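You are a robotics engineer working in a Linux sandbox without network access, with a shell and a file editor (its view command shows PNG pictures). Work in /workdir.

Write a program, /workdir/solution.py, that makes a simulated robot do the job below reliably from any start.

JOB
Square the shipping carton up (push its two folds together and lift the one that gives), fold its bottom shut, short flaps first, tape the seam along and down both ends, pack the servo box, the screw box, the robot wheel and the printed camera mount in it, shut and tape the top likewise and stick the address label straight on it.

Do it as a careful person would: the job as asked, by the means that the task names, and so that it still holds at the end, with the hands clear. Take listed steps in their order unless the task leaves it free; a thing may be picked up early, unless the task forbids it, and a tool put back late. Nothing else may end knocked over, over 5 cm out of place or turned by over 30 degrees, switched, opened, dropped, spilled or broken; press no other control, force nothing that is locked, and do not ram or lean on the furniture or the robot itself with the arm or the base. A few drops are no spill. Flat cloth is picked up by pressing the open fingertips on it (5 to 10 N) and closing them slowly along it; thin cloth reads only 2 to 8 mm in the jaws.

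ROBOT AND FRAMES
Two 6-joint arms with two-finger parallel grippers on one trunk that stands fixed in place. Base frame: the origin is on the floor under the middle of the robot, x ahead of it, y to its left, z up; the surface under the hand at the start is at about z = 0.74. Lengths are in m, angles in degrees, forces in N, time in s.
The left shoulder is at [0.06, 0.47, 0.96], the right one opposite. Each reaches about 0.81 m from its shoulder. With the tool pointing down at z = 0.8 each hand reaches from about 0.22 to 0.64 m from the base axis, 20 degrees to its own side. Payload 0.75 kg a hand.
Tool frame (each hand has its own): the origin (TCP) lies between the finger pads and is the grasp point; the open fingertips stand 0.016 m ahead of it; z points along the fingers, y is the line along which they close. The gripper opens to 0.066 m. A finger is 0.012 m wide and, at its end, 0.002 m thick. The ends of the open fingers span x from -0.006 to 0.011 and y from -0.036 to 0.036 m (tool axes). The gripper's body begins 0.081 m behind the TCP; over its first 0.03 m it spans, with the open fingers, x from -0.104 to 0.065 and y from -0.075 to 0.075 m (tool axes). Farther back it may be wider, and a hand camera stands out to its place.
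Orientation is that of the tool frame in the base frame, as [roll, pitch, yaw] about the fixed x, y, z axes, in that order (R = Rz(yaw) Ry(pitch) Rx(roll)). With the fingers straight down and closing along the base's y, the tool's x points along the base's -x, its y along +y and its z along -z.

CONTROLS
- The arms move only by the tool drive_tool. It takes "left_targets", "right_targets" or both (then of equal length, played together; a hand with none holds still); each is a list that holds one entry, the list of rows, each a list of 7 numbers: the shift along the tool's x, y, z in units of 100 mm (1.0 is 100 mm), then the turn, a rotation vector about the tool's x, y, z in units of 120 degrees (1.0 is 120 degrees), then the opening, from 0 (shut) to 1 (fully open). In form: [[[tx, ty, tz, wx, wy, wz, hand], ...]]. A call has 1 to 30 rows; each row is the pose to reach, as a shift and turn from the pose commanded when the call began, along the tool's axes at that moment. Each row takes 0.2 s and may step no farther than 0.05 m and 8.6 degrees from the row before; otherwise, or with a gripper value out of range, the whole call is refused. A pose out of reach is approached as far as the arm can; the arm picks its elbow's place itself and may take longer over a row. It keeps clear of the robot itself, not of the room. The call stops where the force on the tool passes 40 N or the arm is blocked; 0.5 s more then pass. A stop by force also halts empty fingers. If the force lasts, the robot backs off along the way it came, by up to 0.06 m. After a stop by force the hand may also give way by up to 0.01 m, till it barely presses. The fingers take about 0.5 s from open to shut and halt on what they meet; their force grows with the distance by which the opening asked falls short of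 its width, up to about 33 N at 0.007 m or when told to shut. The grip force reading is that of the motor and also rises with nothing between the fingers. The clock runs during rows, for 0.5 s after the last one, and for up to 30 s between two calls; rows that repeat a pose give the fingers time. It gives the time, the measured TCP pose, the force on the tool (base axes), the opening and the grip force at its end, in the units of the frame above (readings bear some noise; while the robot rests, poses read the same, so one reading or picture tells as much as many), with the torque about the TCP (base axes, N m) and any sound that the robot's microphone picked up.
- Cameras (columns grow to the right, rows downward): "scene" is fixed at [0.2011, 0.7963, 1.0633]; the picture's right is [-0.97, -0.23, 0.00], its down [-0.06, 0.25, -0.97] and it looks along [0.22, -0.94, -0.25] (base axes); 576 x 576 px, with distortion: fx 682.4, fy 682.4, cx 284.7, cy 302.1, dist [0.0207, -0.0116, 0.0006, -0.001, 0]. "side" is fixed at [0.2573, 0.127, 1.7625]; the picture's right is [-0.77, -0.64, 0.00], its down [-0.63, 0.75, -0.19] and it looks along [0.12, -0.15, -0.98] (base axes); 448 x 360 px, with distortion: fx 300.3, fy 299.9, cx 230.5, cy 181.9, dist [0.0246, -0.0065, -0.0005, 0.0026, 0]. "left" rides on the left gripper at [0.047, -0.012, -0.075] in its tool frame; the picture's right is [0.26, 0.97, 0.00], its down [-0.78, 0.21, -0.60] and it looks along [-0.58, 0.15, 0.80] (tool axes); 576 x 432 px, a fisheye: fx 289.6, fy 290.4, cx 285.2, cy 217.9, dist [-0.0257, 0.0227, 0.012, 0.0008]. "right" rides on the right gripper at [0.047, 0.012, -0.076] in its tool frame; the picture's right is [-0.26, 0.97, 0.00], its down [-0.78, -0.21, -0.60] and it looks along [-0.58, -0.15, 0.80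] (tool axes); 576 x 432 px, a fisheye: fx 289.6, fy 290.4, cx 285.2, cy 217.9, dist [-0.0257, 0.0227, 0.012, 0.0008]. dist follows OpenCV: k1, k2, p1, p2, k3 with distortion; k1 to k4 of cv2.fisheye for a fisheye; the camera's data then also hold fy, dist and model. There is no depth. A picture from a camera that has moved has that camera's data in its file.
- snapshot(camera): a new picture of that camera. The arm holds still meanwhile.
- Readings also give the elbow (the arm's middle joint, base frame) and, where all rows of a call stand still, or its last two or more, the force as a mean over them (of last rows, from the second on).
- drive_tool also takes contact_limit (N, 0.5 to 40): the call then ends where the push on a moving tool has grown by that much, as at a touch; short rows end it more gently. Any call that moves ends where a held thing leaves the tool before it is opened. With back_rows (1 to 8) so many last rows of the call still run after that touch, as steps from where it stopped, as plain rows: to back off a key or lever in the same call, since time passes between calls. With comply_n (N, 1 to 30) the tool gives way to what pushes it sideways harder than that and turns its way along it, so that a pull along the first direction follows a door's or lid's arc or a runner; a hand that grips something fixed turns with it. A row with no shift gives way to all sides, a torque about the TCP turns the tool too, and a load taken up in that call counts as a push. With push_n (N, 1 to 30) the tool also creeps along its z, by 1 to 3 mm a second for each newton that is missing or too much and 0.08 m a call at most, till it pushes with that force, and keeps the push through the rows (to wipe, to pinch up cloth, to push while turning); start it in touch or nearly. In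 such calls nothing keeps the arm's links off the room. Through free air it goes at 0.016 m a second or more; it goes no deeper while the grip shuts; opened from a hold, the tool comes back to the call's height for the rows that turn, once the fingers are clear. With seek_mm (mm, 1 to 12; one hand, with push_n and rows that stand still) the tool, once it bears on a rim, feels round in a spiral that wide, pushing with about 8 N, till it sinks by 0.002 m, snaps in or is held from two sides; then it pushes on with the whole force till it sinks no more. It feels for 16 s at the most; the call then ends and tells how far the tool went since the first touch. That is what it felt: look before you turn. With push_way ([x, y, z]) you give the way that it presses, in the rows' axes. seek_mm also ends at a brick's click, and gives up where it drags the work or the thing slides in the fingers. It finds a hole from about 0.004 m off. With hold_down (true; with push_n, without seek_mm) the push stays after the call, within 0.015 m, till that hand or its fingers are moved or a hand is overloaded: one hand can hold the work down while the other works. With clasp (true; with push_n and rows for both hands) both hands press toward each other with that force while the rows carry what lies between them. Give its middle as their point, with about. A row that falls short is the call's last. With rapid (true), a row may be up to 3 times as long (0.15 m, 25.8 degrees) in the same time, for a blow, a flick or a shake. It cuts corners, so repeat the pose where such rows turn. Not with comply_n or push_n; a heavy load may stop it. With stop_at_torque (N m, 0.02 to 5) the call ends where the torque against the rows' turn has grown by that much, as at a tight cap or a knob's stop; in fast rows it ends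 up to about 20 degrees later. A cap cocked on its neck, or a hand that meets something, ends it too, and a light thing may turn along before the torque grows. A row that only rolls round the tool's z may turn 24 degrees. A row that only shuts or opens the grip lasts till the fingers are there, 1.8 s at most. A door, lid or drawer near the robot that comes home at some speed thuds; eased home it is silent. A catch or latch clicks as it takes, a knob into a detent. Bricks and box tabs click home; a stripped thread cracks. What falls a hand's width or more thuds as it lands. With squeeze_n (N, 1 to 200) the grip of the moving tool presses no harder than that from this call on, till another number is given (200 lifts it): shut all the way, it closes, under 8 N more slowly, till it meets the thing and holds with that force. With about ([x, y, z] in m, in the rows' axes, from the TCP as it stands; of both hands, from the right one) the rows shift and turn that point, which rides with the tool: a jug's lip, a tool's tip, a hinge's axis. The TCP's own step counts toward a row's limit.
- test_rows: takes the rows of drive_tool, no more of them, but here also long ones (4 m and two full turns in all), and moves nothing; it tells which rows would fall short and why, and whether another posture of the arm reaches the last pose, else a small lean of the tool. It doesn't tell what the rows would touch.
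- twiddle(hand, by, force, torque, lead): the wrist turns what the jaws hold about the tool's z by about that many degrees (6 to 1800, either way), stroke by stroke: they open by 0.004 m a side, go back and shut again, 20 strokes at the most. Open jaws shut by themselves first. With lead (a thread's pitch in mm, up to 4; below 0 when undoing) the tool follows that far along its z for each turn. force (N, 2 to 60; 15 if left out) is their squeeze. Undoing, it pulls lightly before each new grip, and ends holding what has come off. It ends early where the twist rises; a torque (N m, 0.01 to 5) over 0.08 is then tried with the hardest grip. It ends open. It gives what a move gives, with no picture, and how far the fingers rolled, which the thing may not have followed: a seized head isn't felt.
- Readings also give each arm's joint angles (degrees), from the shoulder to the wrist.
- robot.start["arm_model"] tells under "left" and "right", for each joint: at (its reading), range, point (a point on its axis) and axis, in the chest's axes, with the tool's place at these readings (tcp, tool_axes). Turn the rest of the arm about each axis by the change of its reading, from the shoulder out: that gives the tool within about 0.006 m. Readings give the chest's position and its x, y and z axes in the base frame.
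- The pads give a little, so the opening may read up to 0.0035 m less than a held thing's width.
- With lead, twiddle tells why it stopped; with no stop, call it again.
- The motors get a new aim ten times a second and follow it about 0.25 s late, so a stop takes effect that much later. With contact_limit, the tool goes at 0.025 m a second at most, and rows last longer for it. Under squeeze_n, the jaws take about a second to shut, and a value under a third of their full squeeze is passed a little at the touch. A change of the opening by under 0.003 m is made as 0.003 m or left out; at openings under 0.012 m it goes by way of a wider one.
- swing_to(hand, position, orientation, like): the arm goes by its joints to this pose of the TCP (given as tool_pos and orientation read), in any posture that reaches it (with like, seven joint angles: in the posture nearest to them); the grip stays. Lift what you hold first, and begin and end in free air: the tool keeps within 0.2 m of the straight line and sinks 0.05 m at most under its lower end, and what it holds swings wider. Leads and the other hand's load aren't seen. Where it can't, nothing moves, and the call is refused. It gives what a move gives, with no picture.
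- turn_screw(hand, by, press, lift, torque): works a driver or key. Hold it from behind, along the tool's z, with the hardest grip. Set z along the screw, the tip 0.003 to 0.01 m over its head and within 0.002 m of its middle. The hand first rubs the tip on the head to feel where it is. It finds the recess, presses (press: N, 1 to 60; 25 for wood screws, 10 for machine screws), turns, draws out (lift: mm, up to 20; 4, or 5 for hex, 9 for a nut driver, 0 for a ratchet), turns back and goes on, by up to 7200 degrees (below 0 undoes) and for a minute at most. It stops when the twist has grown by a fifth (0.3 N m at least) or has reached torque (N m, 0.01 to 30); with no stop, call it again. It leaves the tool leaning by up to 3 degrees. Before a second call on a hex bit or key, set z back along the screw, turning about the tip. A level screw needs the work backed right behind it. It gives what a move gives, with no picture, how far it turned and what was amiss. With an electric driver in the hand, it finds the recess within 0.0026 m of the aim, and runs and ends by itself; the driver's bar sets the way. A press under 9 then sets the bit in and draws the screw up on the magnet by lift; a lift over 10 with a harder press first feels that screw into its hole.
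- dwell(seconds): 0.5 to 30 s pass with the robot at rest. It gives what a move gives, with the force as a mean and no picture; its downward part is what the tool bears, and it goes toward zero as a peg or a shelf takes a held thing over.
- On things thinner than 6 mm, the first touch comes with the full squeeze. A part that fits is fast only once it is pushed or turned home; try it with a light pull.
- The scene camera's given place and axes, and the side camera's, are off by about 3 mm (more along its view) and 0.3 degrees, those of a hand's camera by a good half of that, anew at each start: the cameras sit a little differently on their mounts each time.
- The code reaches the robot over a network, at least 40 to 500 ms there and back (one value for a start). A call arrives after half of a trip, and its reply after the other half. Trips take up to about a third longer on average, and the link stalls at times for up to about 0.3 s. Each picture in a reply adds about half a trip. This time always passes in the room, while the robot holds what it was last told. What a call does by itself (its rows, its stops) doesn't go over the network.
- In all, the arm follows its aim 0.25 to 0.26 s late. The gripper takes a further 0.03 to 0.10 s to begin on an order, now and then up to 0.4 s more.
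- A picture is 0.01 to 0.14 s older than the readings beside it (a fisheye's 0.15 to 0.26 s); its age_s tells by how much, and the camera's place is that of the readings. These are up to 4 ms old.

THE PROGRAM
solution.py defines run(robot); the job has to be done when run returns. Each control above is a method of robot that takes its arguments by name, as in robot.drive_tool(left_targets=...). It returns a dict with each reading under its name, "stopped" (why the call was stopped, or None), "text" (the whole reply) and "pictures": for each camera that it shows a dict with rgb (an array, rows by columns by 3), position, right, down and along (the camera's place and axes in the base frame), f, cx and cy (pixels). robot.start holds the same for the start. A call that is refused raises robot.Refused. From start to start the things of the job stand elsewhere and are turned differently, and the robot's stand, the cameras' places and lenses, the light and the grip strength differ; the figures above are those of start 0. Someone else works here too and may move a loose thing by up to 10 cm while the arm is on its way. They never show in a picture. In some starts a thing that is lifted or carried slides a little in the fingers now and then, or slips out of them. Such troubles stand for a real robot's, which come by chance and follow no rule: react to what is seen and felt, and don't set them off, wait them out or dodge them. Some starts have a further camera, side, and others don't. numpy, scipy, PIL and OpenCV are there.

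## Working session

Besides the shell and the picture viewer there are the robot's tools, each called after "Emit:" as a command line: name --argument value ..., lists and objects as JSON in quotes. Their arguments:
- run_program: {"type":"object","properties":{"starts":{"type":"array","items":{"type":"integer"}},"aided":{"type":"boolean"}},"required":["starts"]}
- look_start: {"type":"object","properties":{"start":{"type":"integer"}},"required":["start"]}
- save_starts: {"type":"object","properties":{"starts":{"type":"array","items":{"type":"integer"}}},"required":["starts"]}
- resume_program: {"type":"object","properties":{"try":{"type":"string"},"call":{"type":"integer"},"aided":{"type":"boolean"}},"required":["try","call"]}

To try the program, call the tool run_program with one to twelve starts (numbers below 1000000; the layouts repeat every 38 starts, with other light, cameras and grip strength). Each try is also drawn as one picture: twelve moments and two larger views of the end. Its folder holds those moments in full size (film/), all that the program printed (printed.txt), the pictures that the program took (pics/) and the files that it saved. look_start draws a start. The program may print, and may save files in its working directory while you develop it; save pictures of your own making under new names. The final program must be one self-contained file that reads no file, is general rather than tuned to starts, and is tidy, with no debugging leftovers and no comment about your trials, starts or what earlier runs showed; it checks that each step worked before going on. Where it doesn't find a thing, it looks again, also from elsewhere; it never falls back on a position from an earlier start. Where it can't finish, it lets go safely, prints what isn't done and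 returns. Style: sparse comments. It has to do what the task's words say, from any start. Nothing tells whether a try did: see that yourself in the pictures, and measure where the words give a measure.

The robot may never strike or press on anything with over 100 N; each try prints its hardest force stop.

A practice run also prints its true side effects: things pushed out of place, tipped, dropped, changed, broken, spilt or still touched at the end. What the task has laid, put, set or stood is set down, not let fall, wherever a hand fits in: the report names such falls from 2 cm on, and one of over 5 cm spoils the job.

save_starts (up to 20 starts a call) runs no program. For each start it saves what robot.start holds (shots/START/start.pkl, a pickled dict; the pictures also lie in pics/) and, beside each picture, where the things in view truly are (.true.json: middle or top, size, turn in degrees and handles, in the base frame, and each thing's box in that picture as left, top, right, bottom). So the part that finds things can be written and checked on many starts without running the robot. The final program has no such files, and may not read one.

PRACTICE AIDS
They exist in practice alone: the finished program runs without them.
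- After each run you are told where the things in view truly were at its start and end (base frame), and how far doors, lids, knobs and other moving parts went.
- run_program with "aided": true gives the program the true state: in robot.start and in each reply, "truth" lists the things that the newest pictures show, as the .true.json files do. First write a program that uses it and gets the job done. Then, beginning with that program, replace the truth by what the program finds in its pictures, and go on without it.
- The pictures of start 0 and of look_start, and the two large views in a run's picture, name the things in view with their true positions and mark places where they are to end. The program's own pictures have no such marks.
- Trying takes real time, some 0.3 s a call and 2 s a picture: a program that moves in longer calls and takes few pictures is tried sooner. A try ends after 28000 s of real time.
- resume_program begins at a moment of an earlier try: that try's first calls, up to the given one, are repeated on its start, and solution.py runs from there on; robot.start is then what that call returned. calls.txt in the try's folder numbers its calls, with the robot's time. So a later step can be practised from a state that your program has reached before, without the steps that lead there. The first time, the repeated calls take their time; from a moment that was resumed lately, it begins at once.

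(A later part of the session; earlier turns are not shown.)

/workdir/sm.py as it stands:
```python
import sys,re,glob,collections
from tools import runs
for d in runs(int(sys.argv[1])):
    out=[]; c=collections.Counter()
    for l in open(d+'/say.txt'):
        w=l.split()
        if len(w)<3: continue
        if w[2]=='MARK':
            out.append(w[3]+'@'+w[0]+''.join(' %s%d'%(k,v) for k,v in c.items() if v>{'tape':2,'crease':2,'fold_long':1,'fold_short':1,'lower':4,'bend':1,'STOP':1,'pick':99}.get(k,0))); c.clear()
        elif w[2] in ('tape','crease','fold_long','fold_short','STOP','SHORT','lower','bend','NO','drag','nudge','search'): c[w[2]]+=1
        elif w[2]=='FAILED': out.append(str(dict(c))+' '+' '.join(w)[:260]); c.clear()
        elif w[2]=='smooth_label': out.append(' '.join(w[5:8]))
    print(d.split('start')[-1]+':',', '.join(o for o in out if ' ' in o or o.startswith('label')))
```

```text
truly, parts that move: shipping carton left bottom flap turns from 90 (shut) to 0 (open) degrees: 0 at the start, 0 to 153.9 on the way, 89.7 at the end; shipping carton front bottom flap turns from 90 (shut) to 0 (open) degrees: 0 at the start, 0 to 90.3 on the way, 90 at the end; shipping carton left wall turns from 90 (shut) to 0 (open) degrees: 2 at the start, 2 to 135 on the way, 92.3 at the end; shipping carton back bottom flap turns from 90 (shut) to 0 (open) degrees: 0 at the start, -10.8 to 90.3 on the way, 90 at the end; shipping carton left top flap turns from 90 (shut) to 0 (open) degrees: 0 at the start, 0 to 154.4 on the way, 90 at the end; shipping carton front top flap turns from 90 (shut) to 0 (open) degrees: 0 at the start, -62.5 to 90.3 on the way, 90.3 at the end; shipping carton back wall turns from 90 (shut) to 0 (open) degrees: 178 at the start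, 45 to 178 on the way, 87.7 at the end; shipping carton right bottom flap turns from 90 (shut) to 0 (open) degrees: -0 at the start, -0 to 151.7 on the way, 89.7 at the end

start 26: the program ran to its end; ended at 434 s after 299 calls; force stops 2, the hardest at 55 N; side effects: none; picture: runs/082_start26/film.png
truly, at the start (base frame, m): servo box middle [0.53, 0.048, 0.754], turned -53.0 degrees; shipping carton inside top [0.47, -0.125, 0.818], turned -90.0 degrees; screw box middle [0.545, 0.247, 0.756], turned -133.0 degrees; robot wheel middle [0.414, 0.253, 0.751], turned 141.0 degrees; printed camera mount middle [0.452, 0.038, 0.757], turned 105.0 degrees; address label middle [0.64, 0.1, 0.815], turned -90.0 degrees; shipping carton back bottom flap middle [0.426, -0.275, 0.751], turned to 0.0 degrees (shut 90.0, open 0.0); shipping carton front bottom flap middle [0.426, -0.125, 0.742], turned to 0.0 degrees (shut 90.0, open 0.0); shipping carton left bottom flap middle [0.43, -0.095, 0.748], turned to 0.0 degrees (shut 90.0, open 0.0); shipping carton right bottom flap middle [0.43, -0.305, 0.744], turned to -0.0 degrees (shut 90.0, open 0.0); shipping carton back wall middle [0.515, -0.275, 0.751], turned to 178.0 degrees (shut 90.0, open 0.0); shipping carton left wall middle [0.515, -0.095, 0.748], turned to 2.0 degrees (shut 90.0, open 0.0); shipping carton right wall middle [0.515, -0.305, 0.744], turned to 2.0 degrees (shut 90.0, open 0.0); shipping carton back top flap middle [0.604, -0.275, 0.751], turned to 0.0 degrees (shut 90.0, open 0.0); shipping carton left top flap middle [0.6, -0.095, 0.748], turned to 0.0 degrees (shut 90.0, open 0.0); shipping carton front top flap middle [0.604, -0.125, 0.742], turned to 0.0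 degrees (shut 90.0, open 0.0)
truly, at the end (base frame, m): shipping carton middle [0.3, -0.232, 0.862], turned -98.0 degrees; servo box middle [0.496, 0.093, 0.754], turned 30.0 degrees; shipping carton inside top [0.375, -0.242, 0.909], turned -98.0 degrees; screw box middle [0.545, 0.247, 0.756], turned -133.0 degrees; robot wheel middle [0.414, 0.253, 0.751], turned 141.0 degrees; printed camera mount middle [0.501, 0.174, 0.757], turned -179.0 degrees; address label middle [0.64, 0.1, 0.815], turned -90.0 degrees; shipping carton left bottom flap middle [0.39, -0.122, 0.946], turned to -25.9 degrees (shut 90.0, open 0.0); shipping carton front bottom flap middle [0.296, -0.232, 0.95], turned to -0.9 degrees (shut 90.0, open 0.0); shipping carton right bottom flap middle [0.366, -0.313, 0.914], turned to 85.7 degrees (shut 90.0, open 0.0); shipping carton left wall middle [0.39, -0.139, 0.865], turned to 87.8 degrees (shut 90.0, open 0.0); shipping carton back bottom flap middle [0.449, -0.257, 0.956], turned to -0.8 degrees (shut 90.0, open 0.0); shipping carton right wall middle [0.362, -0.35, 0.864], turned to 87.8 degrees (shut 90.0, open 0.0); shipping carton back wall middle [0.452, -0.257, 0.867], turned to 92.2 degrees (shut 90.0, open 0.0); shipping carton left top flap middle [0.393, -0.139, 0.78], turned to 1.3 degrees (shut 90.0, open 0.0); shipping carton front top flap middle [0.303, -0.232, 0.773], turned to 0.3 degrees (shut 90.0, open 0.0)
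truly, parts that move: shipping carton back bottom flap turns from 90 (shut) to 0 (open) degrees: 0 at the start, -9.7 to 0.9 on the way, -0.8 at the end; shipping carton front bottom flap turns from 90 (shut) to 0 (open) degrees: 0 at the start, -2.8 to 0.2 on the way, -0.9 at the end; shipping carton left bottom flap turns from 90 (shut) to 0 (open) degrees: 0 at the start, -50.2 to 31.3 on the way, -25.9 at the end; shipping carton right bottom flap turns from 90 (shut) to 0 (open) degrees: -0 at the start, -0 to 155 on the way, 85.7 at the end; shipping carton back wall turns from 90 (shut) to 0 (open) degrees: 178 at the start, 45 to 178 on the way, 92.2 at the end; shipping carton left wall turns from 90 (shut) to 0 (open) degrees: 2 at the start, 2 to 135 on the way, 87.8 at the end; shipping carton right wall turns from 90 (shut) to 0 (open) degrees: 2 at the start, 2 to 135 on the way, 87.8 at the end; shipping carton back top flap turns from 90 (shut) to 0 (open) degrees: 0 at the start, -1.1 to 6.3 on the way, -1.1 at the end
FAILED Failed('the left hand cannot reach [ 0.38 -0.1   1.04]')

start 27: the program ran to its end; ended at 1547 s after 961 calls; force stops 0; side effects: none; picture: runs/082_start27/film.png
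truly, at the start (base frame, m): shipping carton middle [0.397, -0.148, 0.742], turned -106.0 degrees; servo box middle [0.309, 0.076, 0.754], turned -131.0 degrees; shipping carton inside top [0.354, -0.136, 0.818], turned -106.0 degrees; screw box middle [0.304, 0.184, 0.756], turned -77.0 degrees; robot wheel middle [0.447, 0.089, 0.751], turned -56.0 degrees; printed camera mount middle [0.387, 0.185, 0.757], turned 148.0 degrees; address label middle [0.557, 0.069, 0.815], turned -73.0 degrees; shipping carton left bottom flap middle [0.324, -0.096, 0.748], turned to 0.0 degrees (shut 90.0, open 0.0); shipping carton back bottom flap middle [0.27, -0.267, 0.751], turned to 0.0 degrees (shut 90.0, open 0.0); shipping carton front bottom flap middle [0.312, -0.123, 0.742], turned to 0.0 degrees (shut 90.0, open 0.0); shipping carton back wall middle [0.355, -0.292, 0.751], turned to 178.0 degrees (shut 90.0, open 0.0); shipping carton left wall middle [0.406, -0.12, 0.748], turned to 2.0 degrees (shut 90.0, open 0.0); shipping carton left top flap middle [0.487, -0.143, 0.748], turned to 0.0 degrees (shut 90.0, open 0.0); shipping carton back top flap middle [0.44, -0.317, 0.751], turned to 0.0 degrees (shut 90.0, open 0.0); shipping carton front top flap middle [0.482, -0.173, 0.742], turned to 0.0 degrees (shut 90.0, open 0.0); label feeder middle [0.582, 0.077, 0.777], turned -73.0 degrees
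truly, at the end (base frame, m): shipping carton middle [0.429, -0.138, 0.792], turned -94.0 degrees; servo box middle [0.317, -0.176, 0.761], turned -93.0 degrees; shipping carton inside top [0.352, -0.133, 0.748], turned -94.0 degrees; screw box middle [0.39, -0.153, 0.762], turned -91.0 degrees; robot wheel middle [0.389, -0.09, 0.758], turned 59.0 degrees; printed camera mount middle [0.318, -0.098, 0.765], turned 175.0 degrees; address label middle [0.321, -0.131, 0.845], turned 176.0 degrees; shipping carton right top flap middle [0.346, -0.204, 0.839], turned to 90.0 degrees (shut 90.0, open 0.0); shipping carton right wall middle [0.345, -0.242, 0.792], turned to 88.1 degrees (shut 90.0, open 0.0); shipping carton back top flap middle [0.313, -0.135, 0.843], turned to 90.3 degrees (shut 90.0, open 0.0); shipping carton front top flap middle [0.391, -0.136, 0.843], turned to 90.3 degrees (shut 90.0, open 0.0); shipping carton back wall middle [0.275, -0.132, 0.792], turned to 91.9 degrees (shut 90.0, open 0.0); shipping carton left top flap middle [0.358, -0.067, 0.839], turned to 90.0 degrees (shut 90.0, open 0.0); shipping carton back bottom flap middle [0.313, -0.135, 0.742], turned to 90.0 degrees (shut 90.0, open 0.0); shipping carton front bottom flap middle [0.391, -0.136, 0.742], turned to 90.0 degrees (shut 90.0, open 0.0); red tape gun middle [0.505, -0.548, 0.769], turned 7.0 degrees
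truly, parts that move: shipping carton left bottom flap turns from 90 (shut) to 0 (open) degrees: 0 at the start, 0 to 153.3 on the way, 89.7 at the end; shipping carton back bottom flap turns from 90 (shut) to 0 (open) degrees: 0 at the start, -8.7 to 90.3 on the way, 90 at the end; shipping carton front bottom flap turns from 90 (shut) to 0 (open) degrees: 0 at the start, 0 to 90.3 on the way, 90 at the end; shipping carton back wall turns from 90 (shut) to 0 (open) degrees: 178 at the start, 45 to 178 on the way, 91.9 at the end; shipping carton left wall turns from 90 (shut) to 0 (open) degrees: 2 at the start, 2 to 135 on the way, 88.1 at the end; shipping carton left top flap turns from 90 (shut) to 0 (open) degrees: 0 at the start, 0 to 150 on the way, 90 at the end; shipping carton back top flap turns from 90 (shut) to 0 (open) degrees: 0 at the start, -50.7 to 90.3 on the way, 90.3 at the end; shipping carton front top flap turns from 90 (shut) to 0 (open) degrees: 0 at the start, -76.3 to 90.3 on the way, 90.3 at the end

start 28: the program ran to its end; ended at 503 s after 344 calls; force stops 0; side effects: order is still touched; picture: runs/082_start28/film.png
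truly, at the start (base frame, m): shipping carton middle [0.493, -0.221, 0.742], turned -81.0 degrees; servo box middle [0.352, 0.21, 0.754], turned 108.0 degrees; shipping carton inside top [0.449, -0.229, 0.818], turned -81.0 degrees; screw box middle [0.467, 0.227, 0.756], turned -164.0 degrees; robot wheel middle [0.512, -0.061, 0.751], turned -104.0 degrees; printed camera mount middle [0.406, -0.01, 0.757], turned -66.0 degrees; address label middle [0.557, 0.072, 0.815], turned -63.0 degrees; shipping carton left bottom flap middle [0.404, -0.206, 0.748], turned to 0.0 degrees (shut 90.0, open 0.0); shipping carton front bottom flap middle [0.405, -0.236, 0.742], turned to 0.0 degrees (shut 90.0, open 0.0); shipping carton left wall middle [0.488, -0.192, 0.748], turned to 2.0 degrees (shut 90.0, open 0.0); label feeder middle [0.581, 0.084, 0.777], turned -63.0 degrees; shipping carton back bottom flap middle [0.43, -0.384, 0.751], turned to 0.0 degrees (shut 90.0, open 0.0); shipping carton right bottom flap middle [0.438, -0.413, 0.744], turned to -0.0 degrees (shut 90.0, open 0.0); shipping carton back wall middle [0.517, -0.369, 0.751], turned to 178.0 degrees (shut 90.0, open 0.0); shipping carton left top flap middle [0.572, -0.178, 0.748], turned to 0.0 degrees (shut 90.0, open 0.0); shipping carton front top flap middle [0.581, -0.207, 0.742], turned to 0.0 degrees (shut 90.0, open 0.0)
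truly, at the end (base frame, m): shipping carton middle [0.176, -0.136, 0.834], turned -90.0 degrees; servo box middle [0.352, 0.21, 0.754], turned 108.0 degrees; shipping carton inside top [0.234, -0.136, 0.901], turned -90.0 degrees; screw box middle [0.467, 0.227, 0.756], turned -164.0 degrees; robot wheel middle [0.568, 0.248, 0.751], turned -163.0 degrees; printed camera mount middle [0.453, 0.137, 0.757], turned 33.0 degrees; address label middle [0.557, 0.072, 0.815], turned -63.0 degrees; shipping carton back bottom flap middle [0.268, -0.143, 0.943], turned to 52.6 degrees (shut 90.0, open 0.0); shipping carton left bottom flap middle [0.233, -0.071, 0.9], turned to 93.9 degrees (shut 90.0, open 0.0); shipping carton front bottom flap middle [0.18, -0.136, 0.914], turned to 52.2 degrees (shut 90.0, open 0.0); shipping carton right bottom flap middle [0.235, -0.208, 0.902], turned to 91.5 degrees (shut 90.0, open 0.0); shipping carton left wall middle [0.248, -0.033, 0.859], turned to 87.4 degrees (shut 90.0, open 0.0); shipping carton right wall middle [0.248, -0.247, 0.859], turned to 87.4 degrees (shut 90.0, open 0.0); shipping carton back wall middle [0.321, -0.143, 0.883], turned to 92.6 degrees (shut 90.0, open 0.0); shipping carton left top flap middle [0.276, -0.032, 0.778], turned to -0.7 degrees (shut 90.0, open 0.0); shipping carton right top flap middle [0.275, -0.246, 0.778], turned to 1.5 degrees (shut 90.0, open 0.0)
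truly, parts that move: shipping carton left bottom flap turns from 90 (shut) to 0 (open) degrees: 0 at the start, 0 to 159.2 on the way, 93.9 at the end; shipping carton front bottom flap turns from 90 (shut) to 0 (open) degrees: 0 at the start, 0 to 90.5 on the way, 52.2 at the end; shipping carton left wall turns from 90 (shut) to 0 (open) degrees: 2 at the start, 2 to 135 on the way, 87.4 at the end; shipping carton back bottom flap turns from 90 (shut) to 0 (open) degrees: 0 at the start, -10.4 to 90.4 on the way, 52.6 at the end; shipping carton right bottom flap turns from 90 (shut) to 0 (open) degrees: -0 at the start, -0 to 157.5 on the way, 91.5 at the end; shipping carton back wall turns from 90 (shut) to 0 (open) degrees: 178 at the start, 45 to 178 on the way, 92.6 at the end; shipping carton left top flap turns from 90 (shut) to 0 (open) degrees: 0 at the start, -1.2 to 1.5 on the way, -0.7 at the end; shipping carton front top flap turns from 90 (shut) to 0 (open) degrees: 0 at the start, 0 to 4.3 on the way, 0.7 at the end
FAILED Failed('the carton is not to be seen')

start 29: the program ran to its end; ended at 1237 s after 764 calls; force stops 0; side effects: none; picture: runs/082_start29/film.png
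truly, at the start (base frame, m): servo box middle [0.338, 0.002, 0.754], turned -65.0 degrees; shipping carton inside top [0.48, -0.126, 0.818], turned -95.0 degrees; screw box middle [0.338, 0.174, 0.756], turned -71.0 degrees; robot wheel middle [0.467, 0.047, 0.751], turned -75.0 degrees; printed camera mount middle [0.531, 0.23, 0.757], turned 23.0 degrees; address label middle [0.591, 0.093, 0.815], turned -108.0 degrees; shipping carton front bottom flap middle [0.436, -0.122, 0.742], turned to 0.0 degrees (shut 90.0, open 0.0); shipping carton left bottom flap middle [0.443, -0.092, 0.748], turned to 0.0 degrees (shut 90.0, open 0.0); shipping carton back bottom flap middle [0.422, -0.271, 0.751], turned to 0.0 degrees (shut 90.0, open 0.0); shipping carton right bottom flap middle [0.424, -0.302, 0.744], turned to -0.0 degrees (shut 90.0, open 0.0); shipping carton left wall middle [0.528, -0.1, 0.748], turned to 2.0 degrees (shut 90.0, open 0.0); shipping carton back wall middle [0.511, -0.28, 0.751], turned to 178.0 degrees (shut 90.0, open 0.0); label feeder middle [0.616, 0.085, 0.777], turned -108.0 degrees; shipping carton right wall middle [0.508, -0.31, 0.744], turned to 2.0 degrees (shut 90.0, open 0.0); shipping carton left top flap middle [0.612, -0.108, 0.748], turned to 0.0 degrees (shut 90.0, open 0.0); shipping carton front top flap middle [0.613, -0.139, 0.742], turned to 0.0 degrees (shut 90.0, open 0.0)
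truly, at the end (base frame, m): shipping carton middle [0.383, -0.098, 0.792], turned 80.0 degrees; servo box middle [0.36, 0.04, 0.754], turned -144.0 degrees; shipping carton inside top [0.458, -0.112, 0.748], turned 80.0 degrees; screw box middle [0.335, 0.172, 0.756], turned -75.0 degrees; robot wheel middle [0.489, 0.158, 0.751], turned -76.0 degrees; printed camera mount middle [0.531, 0.23, 0.757], turned 23.0 degrees; address label middle [0.591, 0.093, 0.815], turned -108.0 degrees; shipping carton back top flap middle [0.552, -0.135, 0.876], turned to -31.0 degrees (shut 90.0, open 0.0); shipping carton right top flap middle [0.476, -0.01, 0.877], turned to 0.1 degrees (shut 90.0, open 0.0); shipping carton left top flap middle [0.439, -0.221, 0.877], turned to -0.5 degrees (shut 90.0, open 0.0); shipping carton front top flap middle [0.355, -0.093, 0.869], turned to -47.4 degrees (shut 90.0, open 0.0); shipping carton back wall middle [0.533, -0.132, 0.792], turned to 87.6 degrees (shut 90.0, open 0.0); shipping carton right wall middle [0.477, -0.01, 0.792], turned to 92.4 degrees (shut 90.0, open 0.0); shipping carton left wall middle [0.439, -0.22, 0.792], turned to 92.4 degrees (shut 90.0, open 0.0); shipping carton right bottom flap middle [0.468, -0.047, 0.746], turned to 90.3 degrees (shut 90.0, open 0.0); shipping carton back bottom flap middle [0.495, -0.125, 0.742], turned to 90.3 degrees (shut 90.0, open 0.0)
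truly, parts that move: shipping carton front bottom flap turns from 90 (shut) to 0 (open) degrees: 0 at the start, 0 to 90.5 on the way, 90.2 at the end; shipping carton left bottom flap turns from 90 (shut) to 0 (open) degrees: 0 at the start, 0 to 162.1 on the way, 94.5 at the end; shipping carton back bottom flap turns from 90 (shut) to 0 (open) degrees: 0 at the start, -7.6 to 90.5 on the way, 90.3 at the end; shipping carton right bottom flap turns from 90 (shut) to 0 (open) degrees: -0 at the start, -0 to 160.5 on the way, 90.3 at the end; shipping carton left wall turns from 90 (shut) to 0 (open) degrees: 2 at the start, 2 to 135 on the way, 92.4 at the end; shipping carton back wall turns from 90 (shut) to 0 (open) degrees: 178 at the start, 45 to 178 on the way, 87.6 at the end; shipping carton right wall turns from 90 (shut) to 0 (open) degrees: 2 at the start, 2 to 135 on the way, 92.4 at the end; shipping carton left top flap turns from 90 (shut) to 0 (open) degrees: 0 at the start, -0.5 to 0 on the way, -0.5 at the end
FAILED Failed('the servo box is out of reach')

start 31: the program ran to its end; ended at 1744 s after 1010 calls; force stops 0; side effects: none; picture: runs/082_start31/film.png
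truly, at the start (base frame, m): shipping carton middle [0.452, -0.116, 0.742], turned -67.0 degrees; servo box middle [0.33, 0.109, 0.754], turned 75.0 degrees; shipping carton inside top [0.411, -0.134, 0.818], turned -67.0 degrees; screw box middle [0.403, 0.197, 0.756], turned 163.0 degrees; robot wheel middle [0.446, 0.08, 0.751], turned 174.0 degrees; printed camera mount middle [0.508, 0.26, 0.757], turned 42.0 degrees; address label middle [0.573, 0.131, 0.815], turned -102.0 degrees; shipping carton left bottom flap middle [0.362, -0.122, 0.748], turned to 0.0 degrees (shut 90.0, open 0.0); shipping carton front bottom flap middle [0.37, -0.151, 0.742], turned to 0.0 degrees (shut 90.0, open 0.0); label feeder middle [0.599, 0.126, 0.777], turned -102.0 degrees; shipping carton left wall middle [0.44, -0.088, 0.748], turned to 2.0 degrees (shut 90.0, open 0.0); shipping carton back bottom flap middle [0.43, -0.289, 0.751], turned to 0.0 degrees (shut 90.0, open 0.0); shipping carton left top flap middle [0.518, -0.055, 0.748], turned to 0.0 degrees (shut 90.0, open 0.0); shipping carton back wall middle [0.511, -0.254, 0.751], turned to 178.0 degrees (shut 90.0, open 0.0); shipping carton right bottom flap middle [0.445, -0.315, 0.744], turned to -0.0 degrees (shut 90.0, open 0.0); shipping carton front top flap middle [0.534, -0.081, 0.742], turned to 0.0 degrees (shut 90.0, open 0.0)
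truly, at the end (base frame, m): shipping carton middle [0.456, -0.145, 0.792], turned -93.0 degrees; servo box middle [0.338, -0.162, 0.761], turned -94.0 degrees; shipping carton inside top [0.379, -0.141, 0.748], turned -93.0 degrees; robot wheel middle [0.413, -0.094, 0.758], turned 108.0 degrees; printed camera mount middle [0.344, -0.113, 0.763], turned 176.0 degrees; address label middle [0.349, -0.138, 0.845], turned 178.0 degrees; shipping carton right top flap middle [0.377, -0.207, 0.839], turned to 90.0 degrees (shut 90.0, open 0.0); shipping carton right wall middle [0.373, -0.245, 0.792], turned to 92.2 degrees (shut 90.0, open 0.0); shipping carton back top flap middle [0.341, -0.133, 0.843], turned to 90.3 degrees (shut 90.0, open 0.0); shipping carton front top flap middle [0.417, -0.143, 0.843], turned to 90.3 degrees (shut 90.0, open 0.0); shipping carton back wall middle [0.302, -0.131, 0.792], turned to 87.8 degrees (shut 90.0, open 0.0); shipping carton left top flap middle [0.381, -0.069, 0.839], turned to 90.0 degrees (shut 90.0, open 0.0); shipping carton back bottom flap middle [0.341, -0.133, 0.742], turned to 90.0 degrees (shut 90.0, open 0.0); shipping carton front bottom flap middle [0.417, -0.143, 0.742], turned to 90.0 degrees (shut 90.0, open 0.0); red tape gun middle [0.54, -0.452, 0.769], turned 6.0 degrees; shipping carton left wall middle [0.385, -0.031, 0.792], turned to 92.2 degrees (shut 90.0, open 0.0)
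truly, parts that move: shipping carton left bottom flap turns from 90 (shut) to 0 (open) degrees: 0 at the start, 0 to 160 on the way, 89.7 at the end; shipping carton front bottom flap turns from 90 (shut) to 0 (open) degrees: 0 at the start, 0 to 90.4 on the way, 90 at the end; shipping carton left wall turns from 90 (shut) to 0 (open) degrees: 2 at the start, 2 to 135 on the way, 92.2 at the end; shipping carton back bottom flap turns from 90 (shut) to 0 (open) degrees: 0 at the start, -10.3 to 90.3 on the way, 90 at the end; shipping carton left top flap turns from 90 (shut) to 0 (open) degrees: 0 at the start, 0 to 154.2 on the way, 90 at the end; shipping carton back wall turns from 90 (shut) to 0 (open) degrees: 178 at the start, 45 to 178 on the way, 87.8 at the end; shipping carton right bottom flap turns from 90 (shut) to 0 (open) degrees: -0 at the start, -0 to 159.4 on the way, 89.7 at the end; shipping carton front top flap turns from 90 (shut) to 0 (open) degrees: 0 at the start, -75.8 to 90.3 on the way, 90.3 at the end

start 32: the program ran to its end; ended at 1501 s after 1055 calls; force stops 0; side effects: none; picture: runs/082_start32/film.png
truly, at the start (base frame, m): shipping carton middle [0.351, -0.194, 0.742], turned -81.0 degrees; servo box middle [0.383, 0.271, 0.754], turned 132.0 degrees; shipping carton inside top [0.307, -0.201, 0.818], turned -81.0 degrees; screw box middle [0.399, 0.166, 0.756], turned -105.0 degrees; robot wheel middle [0.334, -0.019, 0.751], turned -102.0 degrees; printed camera mount middle [0.297, 0.167, 0.757], turned -136.0 degrees; address label middle [0.509, 0.108, 0.815], turned -107.0 degrees; shipping carton left wall middle [0.346, -0.164, 0.748], turned to 2.0 degrees (shut 90.0, open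 0.0); shipping carton left bottom flap middle [0.262, -0.178, 0.748], turned to 0.0 degrees (shut 90.0, open 0.0); shipping carton front bottom flap middle [0.263, -0.208, 0.742], turned to 0.0 degrees (shut 90.0, open 0.0); shipping carton left top flap middle [0.43, -0.15, 0.748], turned to 0.0 degrees (shut 90.0, open 0.0); shipping carton back wall middle [0.375, -0.342, 0.751], turned to 178.0 degrees (shut 90.0, open 0.0); shipping carton front top flap middle [0.438, -0.18, 0.742], turned to 0.0 degrees (shut 90.0, open 0.0); label feeder middle [0.534, 0.1, 0.777], turned -107.0 degrees; shipping carton back bottom flap middle [0.287, -0.356, 0.751], turned to 0.0 degrees (shut 90.0, open 0.0); shipping carton back top flap middle [0.462, -0.327, 0.751], turned to 0.0 degrees (shut 90.0, open 0.0)
truly, at the end (base frame, m): shipping carton middle [0.418, -0.146, 0.792], turned -93.0 degrees; servo box middle [0.304, -0.159, 0.76], turned 84.0 degrees; shipping carton inside top [0.342, -0.142, 0.748], turned -93.0 degrees; screw box middle [0.377, -0.16, 0.762], turned -95.0 degrees; robot wheel middle [0.381, -0.093, 0.758], turned 1.0 degrees; address label middle [0.312, -0.134, 0.845], turned 177.0 degrees; shipping carton right top flap middle [0.339, -0.208, 0.839], turned to 90.0 degrees (shut 90.0, open 0.0); shipping carton right wall middle [0.336, -0.247, 0.792], turned to 91.7 degrees (shut 90.0, open 0.0); shipping carton back top flap middle [0.303, -0.135, 0.843], turned to 90.3 degrees (shut 90.0, open 0.0); shipping carton front top flap middle [0.38, -0.144, 0.843], turned to 90.2 degrees (shut 90.0, open 0.0); shipping carton back wall middle [0.265, -0.133, 0.792], turned to 88.3 degrees (shut 90.0, open 0.0); shipping carton left top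 flap middle [0.345, -0.071, 0.839], turned to 90.0 degrees (shut 90.0, open 0.0); red tape gun middle [0.479, -0.494, 0.769], turned 21.0 degrees; shipping carton back bottom flap middle [0.303, -0.135, 0.742], turned to 90.0 degrees (shut 90.0, open 0.0); shipping carton front bottom flap middle [0.38, -0.144, 0.742], turned to 90.0 degrees (shut 90.0, open 0.0); shipping carton left wall middle [0.348, -0.033, 0.792], turned to 91.7 degrees (shut 90.0, open 0.0)
truly, parts that move: shipping carton left wall turns from 90 (shut) to 0 (open) degrees: 2 at the start, 2 to 135 on the way, 91.7 at the end; shipping carton left bottom flap turns from 90 (shut) to 0 (open) degrees: 0 at the start, 0 to 156.2 on the way, 89.7 at the end; shipping carton front bottom flap turns from 90 (shut) to 0 (open) degrees: 0 at the start, 0 to 90.4 on the way, 90 at the end; shipping carton left top flap turns from 90 (shut) to 0 (open) degrees: 0 at the start, -1.3 to 149.2 on the way, 90 at the end; shipping carton back wall turns from 90 (shut) to 0 (open) degrees: 178 at the start, 45 to 178 on the way, 88.3 at the end; shipping carton front top flap turns from 90 (shut) to 0 (open) degrees: 0 at the start, -69.3 to 90.3 on the way, 90.2 at the end; shipping carton back bottom flap turns from 90 (shut) to 0 (open) degrees: 0 at the start, -11 to 90.4 on the way, 90 at the end; shipping carton back top flap turns from 90 (shut) to 0 (open) degrees: 0 at the start, -59.8 to 90.3 on the way, 90.3 at the end

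start 33: the program ran to its end; ended at 1107 s after 778 calls; force stops 0; side effects: servo box was let fall 2 cm into its place; picture: runs/082_start33/film.png
truly, at the start (base frame, m): shipping carton middle [0.407, -0.17, 0.742], turned -105.0 degrees; servo box middle [0.3, 0.008, 0.754], turned 66.0 degrees; shipping carton inside top [0.364, -0.158, 0.818], turned -105.0 degrees; screw box middle [0.273, 0.104, 0.756], turned -92.0 degrees; robot wheel middle [0.432, 0.026, 0.751], turned -73.0 degrees; printed camera mount middle [0.339, 0.2, 0.757], turned 101.0 degrees; address label middle [0.561, 0.156, 0.815], turned -129.0 degrees; shipping carton back bottom flap middle [0.282, -0.292, 0.751], turned to 0.0 degrees (shut 90.0, open 0.0); shipping carton back wall middle [0.368, -0.314, 0.751], turned to 178.0 degrees (shut 90.0, open 0.0); shipping carton front bottom flap middle [0.321, -0.147, 0.742], turned to 0.0 degrees (shut 90.0, open 0.0); shipping carton left bottom flap middle [0.332, -0.119, 0.748], turned to 0.0 degrees (shut 90.0, open 0.0); shipping carton left wall middle [0.415, -0.14, 0.748], turned to 2.0 degrees (shut 90.0, open 0.0); shipping carton back top flap middle [0.454, -0.337, 0.751], turned to 0.0 degrees (shut 90.0, open 0.0); shipping carton front top flap middle [0.493, -0.192, 0.742], turned to 0.0 degrees (shut 90.0, open 0.0); shipping carton left top flap middle [0.497, -0.162, 0.748], turned to 0.0 degrees (shut 90.0, open 0.0); label feeder middle [0.582, 0.14, 0.777], turned -129.0 degrees
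truly, at the end (base frame, m): shipping carton middle [0.329, -0.139, 0.792], turned 92.0 degrees; servo box middle [0.442, -0.114, 0.76], turned -84.0 degrees; shipping carton inside top [0.406, -0.136, 0.748], turned 92.0 degrees; screw box middle [0.281, 0.06, 0.756], turned -110.0 degrees; robot wheel middle [0.435, 0.277, 0.751], turned -119.0 degrees; printed camera mount middle [0.339, 0.2, 0.757], turned 101.0 degrees; address label middle [0.561, 0.156, 0.815], turned -129.0 degrees; shipping carton right top flap middle [0.402, -0.027, 0.877], turned to 1.3 degrees (shut 90.0, open 0.0); shipping carton front top flap middle [0.302, -0.14, 0.87], turned to -45.0 degrees (shut 90.0, open 0.0); shipping carton right wall middle [0.402, -0.026, 0.792], turned to 87.6 degrees (shut 90.0, open 0.0); shipping carton right bottom flap middle [0.405, -0.064, 0.746], turned to 89.8 degrees (shut 90.0, open 0.0); shipping carton back top flap middle [0.498, -0.126, 0.878], turned to -24.2 degrees (shut 90.0, open 0.0); shipping carton front bottom flap middle [0.368, -0.137, 0.742], turned to 90.1 degrees (shut 90.0, open 0.0); shipping carton back wall middle [0.483, -0.126, 0.792], turned to 92.4 degrees (shut 90.0, open 0.0); shipping carton back bottom flap middle [0.444, -0.128, 0.742], turned to 90.1 degrees (shut 90.0, open 0.0); shipping carton left top flap middle [0.41, -0.239, 0.877], turned to 0.4 degrees (shut 90.0, open 0.0)
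truly, parts that move: shipping carton back bottom flap turns from 90 (shut) to 0 (open) degrees: 0 at the start, -7.3 to 90.3 on the way, 90.1 at the end; shipping carton back wall turns from 90 (shut) to 0 (open) degrees: 178 at the start, 45 to 178 on the way, 92.4 at the end; shipping carton front bottom flap turns from 90 (shut) to 0 (open) degrees: 0 at the start, 0 to 90.3 on the way, 90.1 at the end; shipping carton left bottom flap turns from 90 (shut) to 0 (open) degrees: 0 at the start, 0 to 151.1 on the way, 89.8 at the end; shipping carton left wall turns from 90 (shut) to 0 (open) degrees: 2 at the start, 2 to 135 on the way, 87.6 at the end; shipping carton back top flap turns from 90 (shut) to 0 (open) degrees: 0 at the start, -45.4 to 6.9 on the way, -24.2 at the end; shipping carton front top flap turns from 90 (shut) to 0 (open) degrees: 0 at the start, -79.8 to 1.3 on the way, -45 at the end; shipping carton left top flap turns from 90 (shut) to 0 (open) degrees: 0 at the start, 0 to 0.4 on the way, 0.4 at the end
FAILED Failed('something slipped out of the right hand')

start 34: the program ran to its end; ended at 317 s after 218 calls; force stops 2, the hardest at 56 N; side effects: none; picture: runs/082_start34/film.png
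truly, at the start (base frame, m): shipping carton middle [0.453, -0.079, 0.742], turned -82.0 degrees; servo box middle [0.524, 0.274, 0.754], turned 38.0 degrees; shipping carton inside top [0.409, -0.085, 0.818], turned -82.0 degrees; screw box middle [0.322, 0.117, 0.756], turned 132.0 degrees; robot wheel middle [0.449, 0.119, 0.751], turned 175.0 degrees; printed camera mount middle [0.414, 0.196, 0.757], turned 147.0 degrees; address label middle [0.548, 0.142, 0.815], turned -110.0 degrees; shipping carton left bottom flap middle [0.365, -0.061, 0.748], turned to 0.0 degrees (shut 90.0, open 0.0); shipping carton front bottom flap middle [0.365, -0.092, 0.742], turned to 0.0 degrees (shut 90.0, open 0.0); label feeder middle [0.573, 0.133, 0.777], turned -110.0 degrees; shipping carton left wall middle [0.449, -0.049, 0.748], turned to 2.0 degrees (shut 90.0, open 0.0); shipping carton back bottom flap middle [0.386, -0.24, 0.751], turned to 0.0 degrees (shut 90.0, open 0.0); shipping carton left top flap middle [0.533, -0.038, 0.748], turned to 0.0 degrees (shut 90.0, open 0.0); shipping carton back wall middle [0.474, -0.228, 0.751], turned to 178.0 degrees (shut 90.0, open 0.0); shipping carton front top flap middle [0.541, -0.067, 0.742], turned to 0.0 degrees (shut 90.0, open 0.0)
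truly, at the end (base frame, m): shipping carton middle [0.329, -0.278, 0.866], turned -81.0 degrees; servo box middle [0.524, 0.274, 0.754], turned 38.0 degrees; shipping carton inside top [0.404, -0.265, 0.911], turned -81.0 degrees; screw box middle [0.33, 0.259, 0.756], turned 1.0 degrees; robot wheel middle [0.449, 0.119, 0.751], turned 175.0 degrees; printed camera mount middle [0.414, 0.196, 0.757], turned 147.0 degrees; address label middle [0.548, 0.142, 0.815], turned -110.0 degrees; shipping carton left bottom flap middle [0.386, -0.14, 0.942], turned to -40.2 degrees (shut 90.0, open 0.0); shipping carton front bottom flap middle [0.328, -0.278, 0.955], turned to -1.3 degrees (shut 90.0, open 0.0); shipping carton right bottom flap middle [0.419, -0.346, 0.937], turned to 51.7 degrees (shut 90.0, open 0.0); shipping carton left wall middle [0.388, -0.164, 0.866], turned to 86.4 degrees (shut 90.0, open 0.0); shipping carton back bottom flap middle [0.482, -0.262, 0.955], turned to -0.5 degrees (shut 90.0, open 0.0); shipping carton right wall middle [0.422, -0.375, 0.866], turned to 86.4 degrees (shut 90.0, open 0.0); shipping carton left top flap middle [0.388, -0.164, 0.782], turned to -0.0 degrees (shut 90.0, open 0.0); shipping carton back wall middle [0.482, -0.262, 0.866], turned to 93.6 degrees (shut 90.0, open 0.0); shipping carton front top flap middle [0.329, -0.278, 0.778], turned to 1.1 degrees (shut 90.0, open 0.0)
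truly, parts that move: shipping carton left bottom flap turns from 90 (shut) to 0 (open) degrees: 0 at the start, -70.8 to 29.1 on the way, -40.2 at the end; shipping carton front bottom flap turns from 90 (shut) to 0 (open) degrees: 0 at the start, -4.4 to 0.2 on the way, -1.3 at the end; shipping carton left wall turns from 90 (shut) to 0 (open) degrees: 2 at the start, 2 to 135 on the way, 86.4 at the end; shipping carton back bottom flap turns from 90 (shut) to 0 (open) degrees: 0 at the start, -10.6 to 3.7 on the way, -0.5 at the end; shipping carton left top flap turns from 90 (shut) to 0 (open) degrees: 0 at the start, 0 to 0 on the way, -0 at the end; shipping carton back wall turns from 90 (shut) to 0 (open) degrees: 178 at the start, 45 to 178 on the way, 93.6 at the end; shipping carton front top flap turns from 90 (shut) to 0 (open) degrees: 0 at the start, -2.5 to 1.5 on the way, 1.1 at the end; shipping carton back top flap turns from 90 (shut) to 0 (open) degrees: 0 at the start, -1.6 to 2.9 on the way, -0 at the end
FAILED Failed('the left hand cannot reach [ 0.36 -0.12  1.04]')

start 35: the program ran to its end; ended at 1506 s after 876 calls; force stops 0; side effects: none; picture: runs/082_start35/film.png
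truly, at the start (base frame, m): shipping carton middle [0.384, -0.148, 0.742], turned -100.0 degrees; servo box middle [0.29, 0.068, 0.754], turned -8.0 degrees; shipping carton inside top [0.34, -0.14, 0.818], turned -100.0 degrees; screw box middle [0.278, 0.29, 0.756], turned -15.0 degrees; robot wheel middle [0.4, 0.069, 0.751], turned -34.0 degrees; printed camera mount middle [0.444, 0.245, 0.757], turned 135.0 degrees; address label middle [0.589, 0.08, 0.815], turned -71.0 degrees; shipping carton left bottom flap middle [0.306, -0.104, 0.748], turned to 0.0 degrees (shut 90.0, open 0.0); shipping carton left wall middle [0.389, -0.119, 0.748], turned to 2.0 degrees (shut 90.0, open 0.0); shipping carton front bottom flap middle [0.297, -0.133, 0.742], turned to 0.0 degrees (shut 90.0, open 0.0); shipping carton left top flap middle [0.473, -0.133, 0.748], turned to 0.0 degrees (shut 90.0, open 0.0); shipping carton front top flap middle [0.472, -0.164, 0.742], turned to 0.0 degrees (shut 90.0, open 0.0); shipping carton back bottom flap middle [0.271, -0.28, 0.751], turned to 0.0 degrees (shut 90.0, open 0.0); shipping carton back wall middle [0.358, -0.296, 0.751], turned to 178.0 degrees (shut 90.0, open 0.0); shipping carton right bottom flap middle [0.269, -0.311, 0.744], turned to -0.0 degrees (shut 90.0, open 0.0); shipping carton back top flap middle [0.446, -0.311, 0.751], turned to 0.0 degrees (shut 90.0, open 0.0)
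truly, at the end (base frame, m): shipping carton middle [0.432, -0.142, 0.792], turned -96.0 degrees; servo box middle [0.314, -0.163, 0.761], turned 87.0 degrees; shipping carton inside top [0.356, -0.134, 0.748], turned -96.0 degrees; screw box middle [0.389, -0.16, 0.762], turned 87.0 degrees; robot wheel middle [0.391, -0.092, 0.758], turned -23.0 degrees; printed camera mount middle [0.321, -0.101, 0.765], turned -2.0 degrees; address label middle [0.321, -0.134, 0.845], turned 174.0 degrees; shipping carton right top flap middle [0.347, -0.205, 0.837], turned to 93.2 degrees (shut 90.0, open 0.0); shipping carton right wall middle [0.344, -0.243, 0.792], turned to 87.6 degrees (shut 90.0, open 0.0); shipping carton back top flap middle [0.317, -0.136, 0.843], turned to 90.2 degrees (shut 90.0, open 0.0); shipping carton front top flap middle [0.394, -0.138, 0.843], turned to 90.2 degrees (shut 90.0, open 0.0); shipping carton back wall middle [0.279, -0.132, 0.792], turned to 92.4 degrees (shut 90.0, open 0.0); red tape gun middle [0.459, -0.499, 0.769], turned -7.0 degrees; shipping carton left top flap middle [0.364, -0.069, 0.839], turned to 89.9 degrees (shut 90.0, open 0.0); shipping carton back bottom flap middle [0.317, -0.136, 0.742], turned to 90.0 degrees (shut 90.0, open 0.0); shipping carton front bottom flap middle [0.394, -0.138, 0.742], turned to 90.0 degrees (shut 90.0, open 0.0)
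truly, parts that move: shipping carton left bottom flap turns from 90 (shut) to 0 (open) degrees: 0 at the start, 0 to 158.4 on the way, 89.7 at the end; shipping carton left wall turns from 90 (shut) to 0 (open) degrees: 2 at the start, 2 to 135 on the way, 87.6 at the end; shipping carton front bottom flap turns from 90 (shut) to 0 (open) degrees: 0 at the start, -1.2 to 90.4 on the way, 90 at the end; shipping carton left top flap turns from 90 (shut) to 0 (open) degrees: 0 at the start, 0 to 150.4 on the way, 89.9 at the end; shipping carton front top flap turns from 90 (shut) to 0 (open) degrees: 0 at the start, -72.6 to 90.4 on the way, 90.2 at the end; shipping carton back bottom flap turns from 90 (shut) to 0 (open) degrees: 0 at the start, -9.6 to 90.4 on the way, 90 at the end; shipping carton back wall turns from 90 (shut) to 0 (open) degrees: 178 at the start, 45 to 178 on the way, 92.4 at the end; shipping carton right bottom flap turns from 90 (shut) to 0 (open) degrees: -0 at the start, -0 to 152.5 on the way, 89.7 at the end
```

```bash
cd /workdir; python3 sm.py 82 | cut -c1-900
```

```text
15: folded@248 crease3, 3,-33,3 yaw 0, label@1480
23: {'STOP': 7, 'fold_short': 5} 364 #192 FAILED Failed('the short flaps do not stay down'), {'fold_short': 1} 456 #242 FAILED Failed('the right hand cannot reach [0.33 0.1 1.04]') line 2207, in new line 1554, in fold_short line 491, in travel line 487, in route, {} 510 #271 FAILED Failed('the right hand cannot reach [0.33 0.1 1.04]') line 2207, in new line 1554, in fold_short line 491, in travel line 487, in route, {} 562 #300 FAILED Failed('the right hand cannot reach [0.33 0.1 1.04]') line 2207, in new line 1554, in fold_short line 491, in travel line 487, in route
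25: square@181 drag1 bend2, 0,-33,2 yaw 1, label@1691
26: square@171 drag1 bend2, {'STOP': 3, 'fold_short': 3, 'crease': 1} 312 #212 FAILED Failed('the left hand cannot reach [ 0.37 -0.1 1.04]') line 2207, in new line 1554, in fold_short line 491, in travel line 487, in route, {} 352 #241 FAILED Failed('the left hand cannot reach [ 0.38 -0.1 1.04]') line 2207, in new line 1554, in fold_short line 491, in travel line 487, in route, {} 393 #270 FAILED Failed('the left hand cannot reach [ 0.38 -0.1 1.04]') line 2207, in new line 1554, in fold_short line 491, in travel line 487, in route, {} 433 #299 FAILED Failed('the left hand cannot reach [ 0.38 -0.1 1.04]') line 2207, in new line 1554, in fold_short line 491, in travel line 487, in route
27: square@179 drag1 bend2, folded@314 crease3, 1,-31,2 yaw 0, label@1534
28: square@145 drag1, {'fold_short': 1, 'crease': 2, 'STOP': 1, 'fold_long': 3} 299 #194 FAILED Failed('the carton is not to be seen'), {'fold_long': 3} 417 #280 FAILED Failed('the carton is not to be seen'), {} 460 #312 FAILED Failed('the carton is not to be seen'), {} 503 #344 FAILED Failed('the carton is not to be seen')
29: square@172 drag2 bend2, folded@304 STOP3 crease3, {'search': 6, 'nudge': 6} 906 #591 FAILED Failed('the servo box could not be packed'), {'search': 5, 'nudge': 5} 1137 #700 FAILED Failed('the servo box is out of reach'), {} 1188 #732 FAILED Failed('the servo box is out of reach'), {} 1236 #764 FAILED Failed('the servo box is out of reach')
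31: folded2@1231 STOP2, sealed2@1630 tape3, -1,-30,2 yaw 1, label@1729
32: square@179 drag1 bend3, folded@372 crease4 STOP3 fold_long3 SHORT1, folded2@1166 crease4, -6,-30,2 yaw 0, label@1489
33: {'STOP': 1} 35 #26 FAILED Failed('something slipped out of the left hand') line 2222, in _moved line 399, in move line 427, in play line 439, in went, square@255 drag1 bend3, folded@391 STOP2 crease3, {'STOP': 1} 748 #545 FAILED Failed('something slipped out of the left hand') line 2222, in _moved line 399, in move line 427, in play line 439, in went, {} 845 #608 FAILED Failed('the servo box is out of reach'), {} 934 #662 FAILED Failed('the servo box is out of reach'), {'lower': 1, 'STOP': 1} 1106 #778 FAILED Failed('something slipped out of the right hand') line 2222, in _moved line 399, in move line 427, in play line 439, in went
34: square@108 drag1, {'STOP': 4, 'fold_short': 2} 198 #131 FAILED Failed('the left hand cannot reach [ 0.36 -0.11 1.04]') line 2207, in new line 1554, in fold_short line 491, in travel line 487, in route, {} 238 #160 FAILED Failed('the left hand cannot reach [ 0.36 -0.11 1.04]') line 2207, in new line 1554, in fold_short line 491, in travel line 487, in route, {} 277 #189 FAILED Failed('the left hand cannot reach [ 0.36 -0.11 1.04]') line 2207, in new line 1554, in fold_short line 491, in travel line 487, in route, {} 316 #218 FAILED Failed('the left hand cannot reach [ 0.36 -0.12 1.04]') line 2207, in new line 1554, in fold_short line 491, in travel line 487, in route
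35: 4,-34,2 yaw 0, label@1491
```

```bash
cd /workdir; for s in 23 26 34; do echo == $s; sed -n '/MARK square/,/FAILED/p' runs/082_start$s/say.txt | cut -c1-190 | head -14; done
```

```text
== 23
127 #70 MARK square
152 #82 fit 380,-120,-92,88 share 0.33 (279,-114,866 -82) lw=78
152 #82 fit 353,-119,-82,78,1,0,1,1 share 0.94 (279,-114,866 -82) lw=78
152 #82 stand (279,-114,866 -82) lw=78
152 #82 MARK stood
170 #91 STOP stopped in row 2 (right hand): the force on the tool passed its limit at 49 N (the reading
172 #93 STOP stopped in row 2 (right hand): the force on the tool passed its limit at 51 N (the reading
174 #94 STOP stopped in row 2 (right hand): the force on the tool passed its limit at 46 N (the reading
183 #97 fold_short (278,-68,866 -86) lbf=47 lw=87 rbf=-28
188 #100 fit 352,-66,-86,86,0,-16,-1,47 share 0.86 (278,-68,866 -86) lbf=47 lw=87 rbf=-28
196 #104 fit 352,-65,-86,85,1,81,-1,81 share 0.84 (278,-68,866 -86) lbf=47 lw=87 rbf=-28
225 #118 STOP stopped in row 4 (right hand): the held thing left the tool; the commanded pose is now the
227 #119 fold_short (269,0,866 -84) lbf=47 lw=88 rbf=-39
231 #122 fit 343,9,-84,87,0,63,1,51 share 0.85 (269,0,866 -84) lbf=47 lw=88 rbf=-39
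== 26
171 #126 MARK square
194 #139 fit 488,-119,-92,96 share 0.27 (353,-106,866 -82) lw=74
194 #139 fit 423,-114,-81,72,2,2,-4,2 share 0.77 (353,-106,866 -82) lw=74
194 #139 stand (353,-106,866 -82) lw=74
194 #139 MARK stood
209 #150 STOP stopped in row 2 (left hand): the force on the tool passed its limit at 51 N (the readings
211 #152 STOP stopped in row 2 (left hand): the force on the tool passed its limit at 55 N (the readings
218 #155 STOP stopped in row 4 (left hand): the held thing left the tool; the commanded pose is now the 
220 #156 fold_short (361,-118,947 -80) lbf=-17 lw=87 rbf=52
224 #157 ~ thud 
224 #159 fit 396,-153,-99,86,2,55,-4,-5 share 0.85 (327,-137,866 -99) bbf=-2 lbf=-6 lw=86 rbf=52
231 #163 fit 396,-153,-99,87,0,53,-4,-4 share 0.81 (327,-137,866 -99) bbf=-2 lbf=-6 lw=86 rbf=52
252 #177 fold_short (307,-183,862 -99) lbf=-26 lw=86 rbf=55
255 #180 fit 378,-199,-99,88,-5,61,0,-25 share 0.83 (307,-183,862 -99) lbf=-26 lw=86 rbf=55
== 34
108 #74 MARK square
127 #86 fit 406,-122,-92,97 share 0.33 (305,-119,866 -82) lw=78
127 #86 fit 379,-120,-81,77,-2,-1,0,1 share 0.90 (305,-119,866 -82) lw=78
127 #86 stand (305,-119,866 -82) lw=78
127 #86 MARK stood
142 #96 STOP stopped in row 2 (left hand): the force on the tool passed its limit at 55 N (the readings
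143 #98 STOP stopped in row 2 (left hand): the force on the tool passed its limit at 56 N (the readings
150 #101 STOP stopped in row 3 (left hand): the held thing left the tool; the commanded pose is now the 
152 #102 fold_short (315,-191,866 -81) lbf=-34 lw=87 rbf=47
156 #105 fit 388,-180,-81,87,-2,47,1,-31 share 0.91 (315,-191,866 -81) lbf=-34 lw=87 rbf=47
162 #109 fit 389,-181,-81,87,-2,111,0,78 share 0.81 (315,-191,866 -81) lbf=-34 lw=87 rbf=47
185 #123 STOP stopped in row 3 (left hand): the held thing left the tool; the commanded pose is now the 
187 #124 fold_short (329,-278,866 -81) lbf=-40 lw=86 rbf=52
191 #127 fit 403,-267,-80,86,-3,52,-1,74 share 0.84 (329,-278,866 -81) lbf=-40 lw=86 rbf=52
```

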